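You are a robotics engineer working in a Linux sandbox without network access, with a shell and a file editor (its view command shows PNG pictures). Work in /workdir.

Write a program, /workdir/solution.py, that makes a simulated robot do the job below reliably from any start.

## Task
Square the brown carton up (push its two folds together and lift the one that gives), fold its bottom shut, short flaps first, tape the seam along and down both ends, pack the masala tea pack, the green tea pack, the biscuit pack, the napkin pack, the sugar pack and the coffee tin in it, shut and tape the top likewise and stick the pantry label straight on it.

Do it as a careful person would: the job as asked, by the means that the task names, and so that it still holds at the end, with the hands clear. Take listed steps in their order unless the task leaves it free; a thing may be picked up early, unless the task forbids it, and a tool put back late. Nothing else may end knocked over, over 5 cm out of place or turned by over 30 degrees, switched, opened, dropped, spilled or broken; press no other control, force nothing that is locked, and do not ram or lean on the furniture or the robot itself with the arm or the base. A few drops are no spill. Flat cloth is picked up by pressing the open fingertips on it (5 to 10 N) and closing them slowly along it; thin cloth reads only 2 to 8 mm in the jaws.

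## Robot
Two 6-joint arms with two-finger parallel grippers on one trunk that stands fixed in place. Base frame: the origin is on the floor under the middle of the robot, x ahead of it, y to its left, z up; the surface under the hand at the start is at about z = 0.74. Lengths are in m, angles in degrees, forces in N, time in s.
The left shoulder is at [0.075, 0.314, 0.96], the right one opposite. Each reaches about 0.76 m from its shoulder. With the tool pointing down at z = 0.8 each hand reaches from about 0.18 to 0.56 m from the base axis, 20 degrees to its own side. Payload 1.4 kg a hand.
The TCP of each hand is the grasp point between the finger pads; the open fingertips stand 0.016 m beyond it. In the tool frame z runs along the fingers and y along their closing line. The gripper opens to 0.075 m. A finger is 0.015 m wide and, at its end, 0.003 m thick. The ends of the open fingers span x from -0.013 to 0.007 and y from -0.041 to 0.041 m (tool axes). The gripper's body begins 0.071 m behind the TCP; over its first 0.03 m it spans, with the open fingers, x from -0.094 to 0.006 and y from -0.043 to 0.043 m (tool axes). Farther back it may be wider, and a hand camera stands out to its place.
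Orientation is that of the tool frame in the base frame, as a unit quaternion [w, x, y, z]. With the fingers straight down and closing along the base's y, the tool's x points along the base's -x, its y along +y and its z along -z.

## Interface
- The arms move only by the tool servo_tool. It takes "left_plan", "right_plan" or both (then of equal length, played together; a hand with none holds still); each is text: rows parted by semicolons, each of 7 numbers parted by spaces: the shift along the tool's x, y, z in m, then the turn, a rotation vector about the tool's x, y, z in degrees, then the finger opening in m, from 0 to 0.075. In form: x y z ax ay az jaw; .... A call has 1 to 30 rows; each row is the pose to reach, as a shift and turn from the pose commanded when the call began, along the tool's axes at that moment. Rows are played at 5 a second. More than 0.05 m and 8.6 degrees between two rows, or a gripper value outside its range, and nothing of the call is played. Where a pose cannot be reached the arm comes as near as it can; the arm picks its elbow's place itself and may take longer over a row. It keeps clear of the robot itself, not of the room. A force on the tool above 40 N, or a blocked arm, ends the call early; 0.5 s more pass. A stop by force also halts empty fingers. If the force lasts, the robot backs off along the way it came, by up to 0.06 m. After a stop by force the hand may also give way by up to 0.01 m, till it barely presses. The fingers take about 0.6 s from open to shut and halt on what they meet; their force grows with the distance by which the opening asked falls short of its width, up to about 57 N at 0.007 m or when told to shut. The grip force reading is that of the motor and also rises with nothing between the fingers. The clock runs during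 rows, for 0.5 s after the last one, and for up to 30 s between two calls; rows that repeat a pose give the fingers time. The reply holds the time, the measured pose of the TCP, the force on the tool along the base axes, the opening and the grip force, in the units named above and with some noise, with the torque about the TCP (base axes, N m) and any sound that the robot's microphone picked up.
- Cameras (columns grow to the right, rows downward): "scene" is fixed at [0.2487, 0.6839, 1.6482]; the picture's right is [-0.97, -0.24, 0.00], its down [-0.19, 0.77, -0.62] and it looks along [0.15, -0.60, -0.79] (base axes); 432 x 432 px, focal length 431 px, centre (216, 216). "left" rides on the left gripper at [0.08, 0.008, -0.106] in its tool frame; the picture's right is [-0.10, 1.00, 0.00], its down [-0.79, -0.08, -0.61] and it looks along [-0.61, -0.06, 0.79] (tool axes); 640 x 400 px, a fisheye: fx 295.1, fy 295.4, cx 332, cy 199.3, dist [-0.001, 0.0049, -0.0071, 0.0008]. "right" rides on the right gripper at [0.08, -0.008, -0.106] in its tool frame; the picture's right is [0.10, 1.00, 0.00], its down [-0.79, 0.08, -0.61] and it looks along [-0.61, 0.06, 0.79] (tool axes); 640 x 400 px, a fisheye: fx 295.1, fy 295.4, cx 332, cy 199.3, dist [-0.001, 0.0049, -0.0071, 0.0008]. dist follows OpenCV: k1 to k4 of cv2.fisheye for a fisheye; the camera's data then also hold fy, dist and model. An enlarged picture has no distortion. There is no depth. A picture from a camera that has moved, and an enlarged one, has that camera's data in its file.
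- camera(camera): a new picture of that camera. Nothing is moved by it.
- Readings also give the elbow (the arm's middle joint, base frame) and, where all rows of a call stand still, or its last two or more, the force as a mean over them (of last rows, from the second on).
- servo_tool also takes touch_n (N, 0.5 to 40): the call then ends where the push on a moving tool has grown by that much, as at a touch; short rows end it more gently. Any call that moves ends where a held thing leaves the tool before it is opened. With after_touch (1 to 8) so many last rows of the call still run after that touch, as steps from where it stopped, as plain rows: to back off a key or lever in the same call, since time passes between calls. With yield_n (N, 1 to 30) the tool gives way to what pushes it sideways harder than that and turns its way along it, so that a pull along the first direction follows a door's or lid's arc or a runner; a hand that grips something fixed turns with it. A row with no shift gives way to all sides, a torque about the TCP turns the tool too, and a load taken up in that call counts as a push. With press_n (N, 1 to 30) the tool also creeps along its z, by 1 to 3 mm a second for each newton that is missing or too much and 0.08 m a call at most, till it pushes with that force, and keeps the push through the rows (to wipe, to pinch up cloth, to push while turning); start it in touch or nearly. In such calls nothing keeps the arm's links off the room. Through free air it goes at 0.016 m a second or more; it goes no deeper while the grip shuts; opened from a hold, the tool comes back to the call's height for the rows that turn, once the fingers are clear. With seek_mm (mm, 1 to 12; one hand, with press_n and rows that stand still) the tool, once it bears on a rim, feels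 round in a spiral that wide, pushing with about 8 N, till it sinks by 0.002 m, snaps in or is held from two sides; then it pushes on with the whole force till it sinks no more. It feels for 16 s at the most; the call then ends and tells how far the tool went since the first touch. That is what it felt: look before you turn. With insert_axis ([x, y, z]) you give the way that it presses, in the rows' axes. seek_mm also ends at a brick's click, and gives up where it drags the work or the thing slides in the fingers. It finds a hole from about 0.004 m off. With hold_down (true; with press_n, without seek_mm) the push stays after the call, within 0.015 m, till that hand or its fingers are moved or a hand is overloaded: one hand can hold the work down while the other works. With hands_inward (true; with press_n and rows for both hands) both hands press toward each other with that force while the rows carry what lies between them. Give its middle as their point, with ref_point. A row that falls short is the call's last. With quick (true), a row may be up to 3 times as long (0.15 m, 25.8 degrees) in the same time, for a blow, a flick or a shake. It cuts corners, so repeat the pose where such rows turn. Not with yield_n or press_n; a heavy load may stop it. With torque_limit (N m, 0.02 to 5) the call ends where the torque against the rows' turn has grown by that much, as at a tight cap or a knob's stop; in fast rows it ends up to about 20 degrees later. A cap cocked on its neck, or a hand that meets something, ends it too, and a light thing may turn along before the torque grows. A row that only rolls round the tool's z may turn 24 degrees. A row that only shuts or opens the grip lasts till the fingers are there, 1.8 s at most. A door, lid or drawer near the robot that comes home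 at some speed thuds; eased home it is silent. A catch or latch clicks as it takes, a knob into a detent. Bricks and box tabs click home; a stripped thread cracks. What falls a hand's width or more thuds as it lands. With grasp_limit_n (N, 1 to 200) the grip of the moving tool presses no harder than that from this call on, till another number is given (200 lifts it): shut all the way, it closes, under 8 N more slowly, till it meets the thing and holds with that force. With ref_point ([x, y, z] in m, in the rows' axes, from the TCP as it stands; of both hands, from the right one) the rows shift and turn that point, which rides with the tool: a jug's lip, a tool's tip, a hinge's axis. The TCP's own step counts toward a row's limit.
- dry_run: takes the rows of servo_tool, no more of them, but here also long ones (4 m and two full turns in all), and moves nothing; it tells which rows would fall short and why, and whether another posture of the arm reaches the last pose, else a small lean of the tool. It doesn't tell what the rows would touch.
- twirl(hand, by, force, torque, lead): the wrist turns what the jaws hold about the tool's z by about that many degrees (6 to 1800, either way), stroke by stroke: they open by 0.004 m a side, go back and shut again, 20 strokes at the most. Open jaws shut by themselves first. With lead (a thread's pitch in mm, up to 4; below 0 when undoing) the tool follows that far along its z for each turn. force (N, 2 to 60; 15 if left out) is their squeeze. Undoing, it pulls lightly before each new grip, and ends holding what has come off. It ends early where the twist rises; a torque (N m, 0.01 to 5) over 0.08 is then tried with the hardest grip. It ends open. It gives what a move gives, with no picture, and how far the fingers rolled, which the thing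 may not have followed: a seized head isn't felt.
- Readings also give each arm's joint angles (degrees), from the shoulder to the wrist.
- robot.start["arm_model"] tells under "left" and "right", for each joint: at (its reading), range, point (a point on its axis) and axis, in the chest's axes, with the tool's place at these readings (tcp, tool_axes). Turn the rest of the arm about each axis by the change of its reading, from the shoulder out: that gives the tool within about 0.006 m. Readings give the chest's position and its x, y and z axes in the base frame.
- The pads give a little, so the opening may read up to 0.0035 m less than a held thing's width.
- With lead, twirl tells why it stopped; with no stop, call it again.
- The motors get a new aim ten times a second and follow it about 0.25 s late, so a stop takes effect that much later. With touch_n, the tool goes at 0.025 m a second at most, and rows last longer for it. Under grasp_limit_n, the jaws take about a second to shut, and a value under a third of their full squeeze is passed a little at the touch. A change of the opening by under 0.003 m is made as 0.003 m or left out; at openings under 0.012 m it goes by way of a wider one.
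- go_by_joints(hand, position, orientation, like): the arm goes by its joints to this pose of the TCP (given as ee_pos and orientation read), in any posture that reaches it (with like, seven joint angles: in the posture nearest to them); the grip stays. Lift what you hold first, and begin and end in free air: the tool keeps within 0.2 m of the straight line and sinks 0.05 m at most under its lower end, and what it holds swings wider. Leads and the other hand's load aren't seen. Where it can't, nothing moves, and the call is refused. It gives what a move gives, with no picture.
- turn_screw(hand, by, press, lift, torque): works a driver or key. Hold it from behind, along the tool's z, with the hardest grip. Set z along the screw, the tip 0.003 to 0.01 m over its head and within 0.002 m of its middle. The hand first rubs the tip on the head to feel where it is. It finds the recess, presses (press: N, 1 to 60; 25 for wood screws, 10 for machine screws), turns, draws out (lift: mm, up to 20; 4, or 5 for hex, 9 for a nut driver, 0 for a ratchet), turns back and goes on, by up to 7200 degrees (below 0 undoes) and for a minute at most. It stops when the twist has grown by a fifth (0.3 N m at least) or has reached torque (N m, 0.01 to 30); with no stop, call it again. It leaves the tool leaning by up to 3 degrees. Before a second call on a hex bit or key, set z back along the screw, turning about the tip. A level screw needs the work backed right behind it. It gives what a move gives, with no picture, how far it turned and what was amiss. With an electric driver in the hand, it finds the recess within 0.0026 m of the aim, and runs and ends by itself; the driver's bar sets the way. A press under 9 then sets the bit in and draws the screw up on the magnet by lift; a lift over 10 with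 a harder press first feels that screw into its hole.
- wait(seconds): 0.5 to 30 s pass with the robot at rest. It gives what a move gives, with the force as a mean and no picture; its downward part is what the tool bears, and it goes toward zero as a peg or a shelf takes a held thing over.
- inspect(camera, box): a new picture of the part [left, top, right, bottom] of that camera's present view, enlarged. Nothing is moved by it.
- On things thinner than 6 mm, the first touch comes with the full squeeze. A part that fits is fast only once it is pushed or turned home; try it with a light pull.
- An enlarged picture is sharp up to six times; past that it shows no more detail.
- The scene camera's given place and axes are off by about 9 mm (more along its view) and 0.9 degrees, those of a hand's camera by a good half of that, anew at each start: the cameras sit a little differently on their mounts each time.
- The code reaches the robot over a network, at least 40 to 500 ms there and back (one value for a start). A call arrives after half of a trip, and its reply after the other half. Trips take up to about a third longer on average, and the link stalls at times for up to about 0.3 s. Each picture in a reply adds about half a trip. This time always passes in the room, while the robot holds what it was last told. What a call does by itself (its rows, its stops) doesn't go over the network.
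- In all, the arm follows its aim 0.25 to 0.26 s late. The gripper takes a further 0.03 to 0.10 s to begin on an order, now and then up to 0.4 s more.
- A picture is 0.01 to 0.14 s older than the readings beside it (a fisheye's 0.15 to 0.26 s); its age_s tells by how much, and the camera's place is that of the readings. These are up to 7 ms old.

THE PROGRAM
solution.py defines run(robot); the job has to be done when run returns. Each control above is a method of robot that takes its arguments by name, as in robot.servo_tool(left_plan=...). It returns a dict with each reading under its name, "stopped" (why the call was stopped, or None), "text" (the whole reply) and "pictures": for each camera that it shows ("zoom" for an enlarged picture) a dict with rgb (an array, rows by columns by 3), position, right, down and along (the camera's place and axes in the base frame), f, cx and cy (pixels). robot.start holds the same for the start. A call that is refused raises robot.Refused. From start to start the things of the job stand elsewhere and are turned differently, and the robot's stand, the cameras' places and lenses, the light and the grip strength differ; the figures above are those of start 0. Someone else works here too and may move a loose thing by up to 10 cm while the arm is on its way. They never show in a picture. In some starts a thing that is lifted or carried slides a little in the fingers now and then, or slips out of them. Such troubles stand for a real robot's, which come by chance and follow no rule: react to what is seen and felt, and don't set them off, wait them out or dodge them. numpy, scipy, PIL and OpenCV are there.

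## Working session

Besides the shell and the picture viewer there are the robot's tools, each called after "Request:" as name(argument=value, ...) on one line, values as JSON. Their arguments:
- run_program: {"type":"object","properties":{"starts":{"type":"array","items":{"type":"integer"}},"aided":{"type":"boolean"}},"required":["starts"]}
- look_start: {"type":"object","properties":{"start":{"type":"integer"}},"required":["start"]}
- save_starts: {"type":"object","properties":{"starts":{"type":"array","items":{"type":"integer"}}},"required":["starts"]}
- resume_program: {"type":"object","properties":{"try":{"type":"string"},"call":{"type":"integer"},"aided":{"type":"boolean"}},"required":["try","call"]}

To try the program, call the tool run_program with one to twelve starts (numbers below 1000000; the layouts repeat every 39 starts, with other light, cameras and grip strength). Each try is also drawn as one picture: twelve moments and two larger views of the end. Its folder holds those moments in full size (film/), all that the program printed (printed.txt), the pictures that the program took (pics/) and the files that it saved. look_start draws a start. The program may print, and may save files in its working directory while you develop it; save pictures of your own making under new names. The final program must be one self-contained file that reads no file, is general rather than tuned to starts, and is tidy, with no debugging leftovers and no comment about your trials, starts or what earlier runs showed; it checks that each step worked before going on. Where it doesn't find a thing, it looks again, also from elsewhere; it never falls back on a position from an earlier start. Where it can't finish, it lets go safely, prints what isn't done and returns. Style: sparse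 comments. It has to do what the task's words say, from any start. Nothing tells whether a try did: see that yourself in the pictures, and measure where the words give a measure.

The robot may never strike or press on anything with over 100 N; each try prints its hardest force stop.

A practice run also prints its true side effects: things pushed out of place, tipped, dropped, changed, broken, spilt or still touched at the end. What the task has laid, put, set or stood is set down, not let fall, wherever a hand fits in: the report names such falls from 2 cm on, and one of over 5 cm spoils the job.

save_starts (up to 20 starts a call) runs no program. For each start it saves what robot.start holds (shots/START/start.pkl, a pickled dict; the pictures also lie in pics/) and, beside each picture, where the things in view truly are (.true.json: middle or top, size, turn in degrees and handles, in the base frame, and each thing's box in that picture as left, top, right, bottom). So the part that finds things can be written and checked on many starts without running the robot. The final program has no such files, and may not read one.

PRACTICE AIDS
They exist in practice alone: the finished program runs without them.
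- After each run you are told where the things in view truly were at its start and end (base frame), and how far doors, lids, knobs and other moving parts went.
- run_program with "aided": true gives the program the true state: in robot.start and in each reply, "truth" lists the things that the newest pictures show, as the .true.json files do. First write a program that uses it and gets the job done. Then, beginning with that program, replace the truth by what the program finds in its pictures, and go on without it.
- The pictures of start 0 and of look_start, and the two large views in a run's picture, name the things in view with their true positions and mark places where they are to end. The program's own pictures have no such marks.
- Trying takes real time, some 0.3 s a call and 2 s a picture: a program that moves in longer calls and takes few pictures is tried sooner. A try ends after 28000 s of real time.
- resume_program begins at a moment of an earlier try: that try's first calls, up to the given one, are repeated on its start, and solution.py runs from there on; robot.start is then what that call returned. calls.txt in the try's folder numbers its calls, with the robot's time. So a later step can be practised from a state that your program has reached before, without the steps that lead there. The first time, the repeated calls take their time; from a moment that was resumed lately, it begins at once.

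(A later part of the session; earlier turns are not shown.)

Request:
run_program(starts=[126,121,156,161,163,166], aided=true)

```text
start 126: the program ran to its end; ended at 1105 s after 493 calls; force stops 0; side effects: st gun is still touched; picture: runs/111_start126/film.png
truly, at the start (base frame, m): brown carton middle [0.267, -0.063, 0.742], turned -86.0 degrees; masala tea pack middle [0.397, 0.137, 0.76], turned -7.0 degrees; brown carton inside top [0.223, -0.067, 0.828], turned -86.0 degrees; green tea pack middle [0.26, 0.286, 0.76], turned 85.0 degrees; biscuit pack middle [0.516, 0.257, 0.755], turned -78.0 degrees; napkin pack middle [0.491, 0.026, 0.753], turned 175.0 degrees; sugar pack middle [0.391, 0.209, 0.757], turned -176.0 degrees; coffee tin middle [0.527, -0.095, 0.76], turned -60.0 degrees; pantry label middle [0.534, -0.308, 0.815], turned -85.0 degrees; brown carton front top flap middle [0.361, -0.056, 0.742], turned to 0.0 degrees (shut 90.0, open 0.0); brown carton left top flap middle [0.354, -0.017, 0.749], turned to 0.0 degrees (shut 90.0, open 0.0); brown carton left wall middle [0.264, -0.023, 0.749], turned to 2.0 degrees (shut 90.0, open 0.0); brown carton back top flap middle [0.374, -0.226, 0.752], turned to 0.0 degrees (shut 90.0, open 0.0); brown carton back wall middle [0.28, -0.233, 0.752], turned to 178.0 degrees (shut 90.0, open 0.0); brown carton right top flap middle [0.373, -0.266, 0.745], turned to -0.0 degrees (shut 90.0, open 0.0); brown carton right wall middle [0.283, -0.273, 0.745], turned to 2.0 degrees (shut 90.0, open 0.0)
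truly, at the end (base frame, m): brown carton middle [0.287, -0.035, 0.876], turned -83.0 degrees; masala tea pack middle [0.348, 0.387, 0.76], turned 29.0 degrees; brown carton inside top [0.373, -0.024, 0.921], turned -83.0 degrees; green tea pack middle [0.26, 0.286, 0.76], turned 85.0 degrees; biscuit pack middle [0.516, 0.257, 0.755], turned -78.0 degrees; napkin pack middle [0.411, 0.297, 0.753], turned 151.0 degrees; sugar pack middle [0.391, 0.209, 0.757], turned -176.0 degrees; coffee tin middle [0.494, 0.359, 0.76], turned -7.0 degrees; pantry label middle [0.534, -0.308, 0.815], turned -85.0 degrees; brown carton right bottom flap middle [0.384, -0.107, 0.923], turned to 90.8 degrees (shut 90.0, open 0.0); brown carton right wall middle [0.39, -0.15, 0.876], turned to 89.6 degrees (shut 90.0, open 0.0); brown carton front bottom flap middle [0.33, -0.029, 0.927], turned to 90.2 degrees (shut 90.0, open 0.0); red tape gun middle [0.291, -0.336, 0.767], turned 126.0 degrees; brown carton right top flap middle [0.389, -0.15, 0.787], turned to 0.6 degrees (shut 90.0, open 0.0); brown carton back bottom flap middle [0.416, -0.019, 0.927], turned to 90.3 degrees (shut 90.0, open 0.0); brown carton front top flap middle [0.287, -0.035, 0.783], turned to -0.3 degrees (shut 90.0, open 0.0)
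truly, parts that move: brown carton front top flap turns from 90 (shut) to 0 (open) degrees: 0 at the start, -0.5 to 1.1 on the way, -0.3 at the end; brown carton left top flap turns from 90 (shut) to 0 (open) degrees: 0 at the start, 0 to 0.6 on the way, 0.6 at the end; brown carton left wall turns from 90 (shut) to 0 (open) degrees: 2 at the start, 2 to 102.3 on the way, 89.6 at the end; brown carton back top flap turns from 90 (shut) to 0 (open) degrees: 0 at the start, -0.1 to 2.2 on the way, 0.7 at the end; brown carton back wall turns from 90 (shut) to 0 (open) degrees: 178 at the start, 45 to 178 on the way, 90.4 at the end; brown carton right top flap turns from 90 (shut) to 0 (open) degrees: -0 at the start, -0.1 to 0.6 on the way, 0.6 at the end; brown carton right wall turns from 90 (shut) to 0 (open) degrees: 2 at the start, 2 to 135 on the way, 89.6 at the end; brown carton right bottom flap turns from 90 (shut) to 0 (open) degrees: -0 at the start, -0 to 148.9 on the way, 90.8 at the end
FAILED strip1 Failed('the tape gun was not found')

start 121: the program ran to its end; ended at 1189 s after 669 calls; force stops 0; side effects: none; picture: runs/111_start121/film.png
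truly, at the start (base frame, m): brown carton middle [0.42, -0.099, 0.742], turned -70.0 degrees; masala tea pack middle [0.657, -0.043, 0.76], turned -82.0 degrees; brown carton inside top [0.378, -0.114, 0.828], turned -70.0 degrees; green tea pack middle [0.527, 0.278, 0.76], turned -101.0 degrees; biscuit pack middle [0.684, 0.202, 0.755], turned -77.0 degrees; napkin pack middle [0.399, 0.156, 0.753], turned 115.0 degrees; sugar pack middle [0.583, 0.088, 0.757], turned -120.0 degrees; coffee tin middle [0.419, 0.261, 0.76], turned 1.0 degrees; pantry label middle [0.799, -0.334, 0.815], turned -98.0 degrees; brown carton left bottom flap middle [0.321, -0.092, 0.749], turned to 0.0 degrees (shut 90.0, open 0.0); brown carton front bottom flap middle [0.332, -0.131, 0.742], turned to 0.0 degrees (shut 90.0, open 0.0); brown carton left wall middle [0.406, -0.061, 0.749], turned to 2.0 degrees (shut 90.0, open 0.0); brown carton back bottom flap middle [0.39, -0.291, 0.752], turned to 0.0 degrees (shut 90.0, open 0.0); brown carton left top flap middle [0.49, -0.03, 0.749], turned to 0.0 degrees (shut 90.0, open 0.0); brown carton front top flap middle [0.508, -0.066, 0.742], turned to 0.0 degrees (shut 90.0, open 0.0); brown carton back wall middle [0.479, -0.258, 0.752], turned to 178.0 degrees (shut 90.0, open 0.0)
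truly, at the end (base frame, m): brown carton middle [0.32, -0.042, 0.876], turned -80.0 degrees; masala tea pack middle [0.438, 0.353, 0.76], turned -178.0 degrees; green tea pack middle [0.527, 0.278, 0.76], turned -101.0 degrees; biscuit pack middle [0.614, 0.321, 0.755], turned -76.0 degrees; napkin pack middle [0.326, 0.232, 0.753], turned -90.0 degrees; sugar pack middle [0.558, 0.16, 0.757], turned 0.0 degrees; coffee tin middle [0.419, 0.261, 0.76], turned 1.0 degrees; pantry label middle [0.799, -0.334, 0.815], turned -98.0 degrees; red tape gun middle [0.518, -0.476, 0.789], turned 74.0 degrees; brown carton left bottom flap middle [0.391, 0.054, 0.922], turned to 91.2 degrees (shut 90.0, open 0.0); brown carton left wall middle [0.384, 0.097, 0.876], turned to 89.5 degrees (shut 90.0, open 0.0); brown carton front bottom flap middle [0.354, -0.036, 0.953], turned to 53.4 degrees (shut 90.0, open 0.0); brown carton left top flap middle [0.384, 0.096, 0.787], turned to 0.9 degrees (shut 90.0, open 0.0); brown carton back bottom flap middle [0.457, -0.02, 0.953], turned to 53.4 degrees (shut 90.0, open 0.0); brown carton front top flap middle [0.319, -0.042, 0.783], turned to -0.6 degrees (shut 90.0, open 0.0); brown carton back wall middle [0.491, -0.014, 0.876], turned to 90.5 degrees (shut 90.0, open 0.0)
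truly, parts that move: brown carton left bottom flap turns from 90 (shut) to 0 (open) degrees: 0 at the start, 0 to 149.7 on the way, 91.2 at the end; brown carton front bottom flap turns from 90 (shut) to 0 (open) degrees: 0 at the start, 0 to 90.3 on the way, 53.4 at the end; brown carton left wall turns from 90 (shut) to 0 (open) degrees: 2 at the start, 2 to 135 on the way, 89.5 at the end; brown carton back bottom flap turns from 90 (shut) to 0 (open) degrees: 0 at the start, -14.9 to 90.3 on the way, 53.4 at the end; brown carton left top flap turns from 90 (shut) to 0 (open) degrees: 0 at the start, 0 to 4.7 on the way, 0.9 at the end; brown carton front top flap turns from 90 (shut) to 0 (open) degrees: 0 at the start, -0.6 to 1.3 on the way, -0.6 at the end; brown carton back wall turns from 90 (shut) to 0 (open) degrees: 178 at the start, 45 to 178 on the way, 90.5 at the end; brown carton back top flap turns from 90 (shut) to 0 (open) degrees: 0 at the start, 0 to 2.1 on the way, 1.3 at the end
FAILED strip1 Failed('the tape gun could not be brought back')

start 156: the program ran to its end; ended at 1663 s after 778 calls; force stops 0; side effects: none; picture: runs/111_start156/film.png
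truly, at the start (base frame, m): brown carton middle [0.363, -0.033, 0.742], turned -75.0 degrees; masala tea pack middle [0.302, 0.194, 0.76], turned -112.0 degrees; brown carton inside top [0.32, -0.045, 0.828], turned -75.0 degrees; green tea pack middle [0.532, 0.358, 0.76], turned -1.0 degrees; biscuit pack middle [0.609, 0.273, 0.755], turned -144.0 degrees; napkin pack middle [0.407, 0.367, 0.753], turned 167.0 degrees; sugar pack middle [0.639, 0.045, 0.757], turned -67.0 degrees; coffee tin middle [0.478, 0.175, 0.76], turned 41.0 degrees; pantry label middle [0.68, -0.28, 0.815], turned -96.0 degrees; brown carton left bottom flap middle [0.266, -0.018, 0.749], turned to 0.0 degrees (shut 90.0, open 0.0); brown carton front bottom flap middle [0.272, -0.058, 0.742], turned to 0.0 degrees (shut 90.0, open 0.0); brown carton left wall middle [0.353, 0.005, 0.749], turned to 2.0 degrees (shut 90.0, open 0.0); brown carton back bottom flap middle [0.316, -0.222, 0.752], turned to 0.0 degrees (shut 90.0, open 0.0); brown carton left top flap middle [0.439, 0.029, 0.749], turned to 0.0 degrees (shut 90.0, open 0.0); brown carton back wall middle [0.407, -0.198, 0.752], turned to 178.0 degrees (shut 90.0, open 0.0); brown carton front top flap middle [0.454, -0.009, 0.742], turned to 0.0 degrees (shut 90.0, open 0.0)
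truly, at the end (base frame, m): masala tea pack middle [0.308, 0.263, 0.76], turned -174.0 degrees; brown carton inside top [0.357, -0.037, 0.921], turned 93.0 degrees; green tea pack middle [0.532, 0.358, 0.76], turned -1.0 degrees; biscuit pack middle [0.609, 0.273, 0.755], turned -144.0 degrees; napkin pack middle [0.407, 0.367, 0.753], turned 167.0 degrees; sugar pack middle [0.603, 0.107, 0.757], turned -61.0 degrees; coffee tin middle [0.482, 0.222, 0.76], turned 37.0 degrees; pantry label middle [0.68, -0.28, 0.815], turned -96.0 degrees; brown carton right bottom flap middle [0.352, 0.047, 0.923], turned to 90.2 degrees (shut 90.0, open 0.0); brown carton right wall middle [0.35, 0.091, 0.876], turned to 89.1 degrees (shut 90.0, open 0.0); brown carton left wall middle [0.364, -0.163, 0.876], turned to 89.1 degrees (shut 90.0, open 0.0); brown carton back bottom flap middle [0.314, -0.037, 0.927], turned to 90.2 degrees (shut 90.0, open 0.0); brown carton left bottom flap middle [0.362, -0.12, 0.922], turned to 91.2 degrees (shut 90.0, open 0.0); brown carton back wall middle [0.27, -0.04, 0.876], turned to 90.9 degrees (shut 90.0, open 0.0); brown carton front bottom flap middle [0.401, -0.035, 0.927], turned to 90.3 degrees (shut 90.0, open 0.0); brown carton left top flap middle [0.364, -0.162, 0.787], turned to 0.9 degrees (shut 90.0, open 0.0)
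truly, parts that move: brown carton left bottom flap turns from 90 (shut) to 0 (open) degrees: 0 at the start, 0 to 150 on the way, 91.2 at the end; brown carton front bottom flap turns from 90 (shut) to 0 (open) degrees: 0 at the start, -1 to 90.3 on the way, 90.3 at the end; brown carton left wall turns from 90 (shut) to 0 (open) degrees: 2 at the start, 2 to 135 on the way, 89.1 at the end; brown carton back bottom flap turns from 90 (shut) to 0 (open) degrees: 0 at the start, -13.1 to 90.3 on the way, 90.2 at the end; brown carton left top flap turns from 90 (shut) to 0 (open) degrees: 0 at the start, 0 to 3.4 on the way, 0.9 at the end; brown carton back wall turns from 90 (shut) to 0 (open) degrees: 178 at the start, 45 to 178 on the way, 90.9 at the end; brown carton front top flap turns from 90 (shut) to 0 (open) degrees: 0 at the start, -0.3 to 2 on the way, 2 at the end; brown carton right bottom flap turns from 90 (shut) to 0 (open) degrees: -0 at the start, -0 to 147.5 on the way, 90.2 at the end
ok strip2

start 161: the program ran to its end; ended at 1998 s after 975 calls; force stops 0; side effects: none; picture: runs/111_start161/film.png
truly, at the start (base frame, m): brown carton middle [0.374, -0.044, 0.742], turned -82.0 degrees; masala tea pack middle [0.344, 0.158, 0.76], turned -127.0 degrees; brown carton inside top [0.33, -0.05, 0.828], turned -82.0 degrees; green tea pack middle [0.254, 0.218, 0.76], turned -89.0 degrees; biscuit pack middle [0.611, 0.1, 0.755], turned 61.0 degrees; napkin pack middle [0.416, 0.394, 0.753], turned 134.0 degrees; sugar pack middle [0.592, 0.252, 0.757], turned -136.0 degrees; coffee tin middle [0.474, 0.216, 0.76], turned 15.0 degrees; pantry label middle [0.618, -0.247, 0.815], turned -64.0 degrees;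 brown carton front bottom flap middle [0.281, -0.057, 0.742], turned to 0.0 degrees (shut 90.0, open 0.0); brown carton left bottom flap middle [0.28, -0.017, 0.749], turned to 0.0 degrees (shut 90.0, open 0.0); brown carton left wall middle [0.369, -0.004, 0.749], turned to 2.0 degrees (shut 90.0, open 0.0); brown carton back bottom flap middle [0.305, -0.225, 0.752], turned to 0.0 degrees (shut 90.0, open 0.0); brown carton back wall middle [0.398, -0.212, 0.752], turned to 178.0 degrees (shut 90.0, open 0.0); brown carton front top flap middle [0.467, -0.031, 0.742], turned to 0.0 degrees (shut 90.0, open 0.0); brown carton left top flap middle [0.458, 0.008, 0.749], turned to 0.0 degrees (shut 90.0, open 0.0)
truly, at the end (base frame, m): brown carton middle [0.444, -0.027, 0.876], turned 94.0 degrees; masala tea pack middle [0.359, 0.207, 0.76], turned 180.0 degrees; brown carton inside top [0.357, -0.033, 0.921], turned 94.0 degrees; green tea pack middle [0.254, 0.218, 0.76], turned -89.0 degrees; biscuit pack middle [0.559, 0.145, 0.755], turned 0.0 degrees; napkin pack middle [0.416, 0.394, 0.753], turned 134.0 degrees; sugar pack middle [0.592, 0.252, 0.757], turned -136.0 degrees; coffee tin middle [0.474, 0.216, 0.76], turned 15.0 degrees; pantry label middle [0.618, -0.247, 0.815], turned -64.0 degrees; red tape gun middle [0.364, -0.509, 0.767], turned 91.0 degrees; brown carton left wall middle [0.366, -0.16, 0.876], turned to 89.7 degrees (shut 90.0, open 0.0); brown carton left bottom flap middle [0.363, -0.117, 0.922], turned to 91.0 degrees (shut 90.0, open 0.0); brown carton left top flap middle [0.366, -0.159, 0.787], turned to 0.9 degrees (shut 90.0, open 0.0); brown carton right wall middle [0.348, 0.093, 0.876], turned to 89.7 degrees (shut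 90.0, open 0.0); brown carton right bottom flap middle [0.351, 0.05, 0.923], turned to 89.9 degrees (shut 90.0, open 0.0); parts board middle [0.293, 0.8, 0.757], turned -90.0 degrees
truly, parts that move: brown carton front bottom flap turns from 90 (shut) to 0 (open) degrees: 0 at the start, 0 to 90.3 on the way, 90.2 at the end; brown carton left bottom flap turns from 90 (shut) to 0 (open) degrees: 0 at the start, 0 to 149.7 on the way, 91 at the end; brown carton left wall turns from 90 (shut) to 0 (open) degrees: 2 at the start, 2 to 135 on the way, 89.7 at the end; brown carton back bottom flap turns from 90 (shut) to 0 (open) degrees: 0 at the start, -14.6 to 90.3 on the way, 90.2 at the end; brown carton back wall turns from 90 (shut) to 0 (open) degrees: 178 at the start, 45 to 178 on the way, 90.3 at the end; brown carton front top flap turns from 90 (shut) to 0 (open) degrees: 0 at the start, -0.5 to 1.1 on the way, 0.2 at the end; brown carton left top flap turns from 90 (shut) to 0 (open) degrees: 0 at the start, 0 to 2.9 on the way, 0.9 at the end; brown carton back top flap turns from 90 (shut) to 0 (open) degrees: 0 at the start, 0 to 2.9 on the way, 0.5 at the end
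FAILED strip2 Failed('the tape gun could not be brought back')

start 163: the program ran to its end; ended at 1055 s after 495 calls; force stops 0; side effects: none; picture: runs/111_start163/film.png
truly, at the start (base frame, m): brown carton middle [0.378, -0.097, 0.742], turned -73.0 degrees; masala tea pack middle [0.404, 0.111, 0.76], turned 122.0 degrees; brown carton inside top [0.335, -0.11, 0.828], turned -73.0 degrees; green tea pack middle [0.396, 0.308, 0.76], turned 169.0 degrees; biscuit pack middle [0.583, 0.265, 0.755], turned 131.0 degrees; napkin pack middle [0.372, 0.204, 0.753], turned 176.0 degrees; sugar pack middle [0.578, 0.092, 0.757], turned 97.0 degrees; coffee tin middle [0.5, 0.155, 0.76], turned 43.0 degrees; pantry label middle [0.776, -0.249, 0.815], turned -121.0 degrees; brown carton front bottom flap middle [0.288, -0.124, 0.742], turned to 0.0 degrees (shut 90.0, open 0.0); brown carton back wall middle [0.427, -0.259, 0.752], turned to 178.0 degrees (shut 90.0, open 0.0); brown carton back bottom flap middle [0.337, -0.286, 0.752], turned to 0.0 degrees (shut 90.0, open 0.0); brown carton left wall middle [0.366, -0.058, 0.749], turned to 2.0 degrees (shut 90.0, open 0.0); brown carton left bottom flap middle [0.28, -0.084, 0.749], turned to 0.0 degrees (shut 90.0, open 0.0); brown carton front top flap middle [0.468, -0.069, 0.742], turned to 0.0 degrees (shut 90.0, open 0.0); brown carton back top flap middle [0.517, -0.232, 0.752], turned to 0.0 degrees (shut 90.0, open 0.0)
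truly, at the end (base frame, m): brown carton middle [0.277, -0.044, 0.876], turned -81.0 degrees; masala tea pack middle [0.286, 0.297, 0.76], turned -90.0 degrees; brown carton inside top [0.363, -0.03, 0.921], turned -81.0 degrees; green tea pack middle [0.396, 0.308, 0.76], turned 169.0 degrees; biscuit pack middle [0.583, 0.265, 0.755], turned 131.0 degrees; napkin pack middle [0.372, 0.204, 0.753], turned 176.0 degrees; sugar pack middle [0.596, 0.124, 0.757], turned 120.0 degrees; coffee tin middle [0.5, 0.155, 0.76], turned 43.0 degrees; pantry label middle [0.776, -0.249, 0.815], turned -121.0 degrees; brown carton right bottom flap middle [0.377, -0.114, 0.923], turned to 90.9 degrees (shut 90.0, open 0.0); brown carton right wall middle [0.384, -0.157, 0.876], turned to 89.2 degrees (shut 90.0, open 0.0); brown carton front bottom flap middle [0.32, -0.037, 0.927], turned to 90.2 degrees (shut 90.0, open 0.0); brown carton right top flap middle [0.384, -0.157, 0.787], turned to -0.0 degrees (shut 90.0, open 0.0); brown carton back bottom flap middle [0.407, -0.026, 0.927], turned to 90.3 degrees (shut 90.0, open 0.0); brown carton front top flap middle [0.277, -0.044, 0.783], turned to 0.1 degrees (shut 90.0, open 0.0); brown carton left bottom flap middle [0.349, 0.051, 0.922], turned to 91.4 degrees (shut 90.0, open 0.0)
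truly, parts that move: brown carton front bottom flap turns from 90 (shut) to 0 (open) degrees: 0 at the start, 0 to 90.3 on the way, 90.2 at the end; brown carton back wall turns from 90 (shut) to 0 (open) degrees: 178 at the start, 45 to 178 on the way, 90.8 at the end; brown carton back bottom flap turns from 90 (shut) to 0 (open) degrees: 0 at the start, -14.1 to 90.3 on the way, 90.3 at the end; brown carton left wall turns from 90 (shut) to 0 (open) degrees: 2 at the start, 2 to 135 on the way, 89.2 at the end; brown carton left bottom flap turns from 90 (shut) to 0 (open) degrees: 0 at the start, 0 to 150.3 on the way, 91.4 at the end; brown carton front top flap turns from 90 (shut) to 0 (open) degrees: 0 at the start, -0.2 to 1 on the way, 0.1 at the end; brown carton back top flap turns from 90 (shut) to 0 (open) degrees: 0 at the start, 0 to 3.7 on the way, 1 at the end; brown carton left top flap turns from 90 (shut) to 0 (open) degrees: 0 at the start, 0 to 4.2 on the way, 0.9 at the end
FAILED strip1 Failed('the tape gun was not found')

start 166: the program ran to its end; ended at 1580 s after 793 calls; force stops 0; side effects: none; picture: runs/111_start166/film.png
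truly, at the start (base frame, m): brown carton middle [0.431, 0.026, 0.742], turned -84.0 degrees; masala tea pack middle [0.333, 0.241, 0.76], turned -155.0 degrees; brown carton inside top [0.387, 0.021, 0.828], turned -84.0 degrees; green tea pack middle [0.387, 0.368, 0.76], turned 157.0 degrees; biscuit pack middle [0.561, 0.259, 0.755], turned -157.0 degrees; napkin pack middle [0.624, 0.136, 0.753], turned 24.0 degrees; sugar pack middle [0.541, 0.391, 0.757], turned 139.0 degrees; coffee tin middle [0.429, 0.255, 0.76], turned -93.0 degrees; pantry label middle [0.713, -0.186, 0.815], turned -98.0 degrees; brown carton front bottom flap middle [0.338, 0.016, 0.742], turned to 0.0 degrees (shut 90.0, open 0.0); brown carton left bottom flap middle [0.338, 0.057, 0.749], turned to 0.0 degrees (shut 90.0, open 0.0); brown carton back bottom flap middle [0.355, -0.153, 0.752], turned to 0.0 degrees (shut 90.0, open 0.0); brown carton left wall middle [0.427, 0.066, 0.749], turned to 2.0 degrees (shut 90.0, open 0.0); brown carton back wall middle [0.448, -0.143, 0.752], turned to 178.0 degrees (shut 90.0, open 0.0); fuse carrier middle [0.343, 0.8, 0.765], turned 180.0 degrees; parts board middle [0.343, 0.8, 0.757], turned -90.0 degrees
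truly, at the end (base frame, m): masala tea pack middle [0.333, 0.241, 0.76], turned -155.0 degrees; brown carton inside top [0.391, -0.035, 0.921], turned 94.0 degrees; green tea pack middle [0.387, 0.368, 0.76], turned 157.0 degrees; biscuit pack middle [0.561, 0.259, 0.755], turned -157.0 degrees; napkin pack middle [0.618, 0.154, 0.753], turned 4.0 degrees; sugar pack middle [0.541, 0.391, 0.757], turned 139.0 degrees; coffee tin middle [0.429, 0.255, 0.76], turned -93.0 degrees; pantry label middle [0.713, -0.186, 0.815], turned -98.0 degrees; brown carton right bottom flap middle [0.385, 0.048, 0.923], turned to 90.6 degrees (shut 90.0, open 0.0); brown carton right wall middle [0.382, 0.091, 0.876], turned to 90.1 degrees (shut 90.0, open 0.0); brown carton left wall middle [0.399, -0.162, 0.876], turned to 90.1 degrees (shut 90.0, open 0.0); brown carton back bottom flap middle [0.347, -0.039, 0.927], turned to 90.1 degrees (shut 90.0, open 0.0); brown carton left bottom flap middle [0.396, -0.119, 0.923], turned to 90.5 degrees (shut 90.0, open 0.0); brown carton back wall middle [0.304, -0.042, 0.876], turned to 89.9 degrees (shut 90.0, open 0.0); brown carton front bottom flap middle [0.434, -0.032, 0.927], turned to 90.3 degrees (shut 90.0, open 0.0); brown carton left top flap middle [0.399, -0.161, 0.787], turned to 0.8 degrees (shut 90.0, open 0.0)
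truly, parts that move: brown carton front bottom flap turns from 90 (shut) to 0 (open) degrees: 0 at the start, 0 to 90.3 on the way, 90.3 at the end; brown carton left bottom flap turns from 90 (shut) to 0 (open) degrees: 0 at the start, 0 to 148.7 on the way, 90.5 at the end; brown carton back bottom flap turns from 90 (shut) to 0 (open) degrees: 0 at the start, -13.6 to 90.3 on the way, 90.1 at the end; brown carton left wall turns from 90 (shut) to 0 (open) degrees: 2 at the start, 2 to 135 on the way, 90.1 at the end; brown carton back wall turns from 90 (shut) to 0 (open) degrees: 178 at the start, 45 to 178 on the way, 89.9 at the end; brown carton front top flap turns from 90 (shut) to 0 (open) degrees: 0 at the start, -0.5 to 0.9 on the way, 0.9 at the end; brown carton left top flap turns from 90 (shut) to 0 (open) degrees: 0 at the start, 0 to 4.5 on the way, 0.8 at the end; brown carton back top flap turns from 90 (shut) to 0 (open) degrees: 0 at the start, 0 to 3.9 on the way, 0 at the end
ok strip2
```

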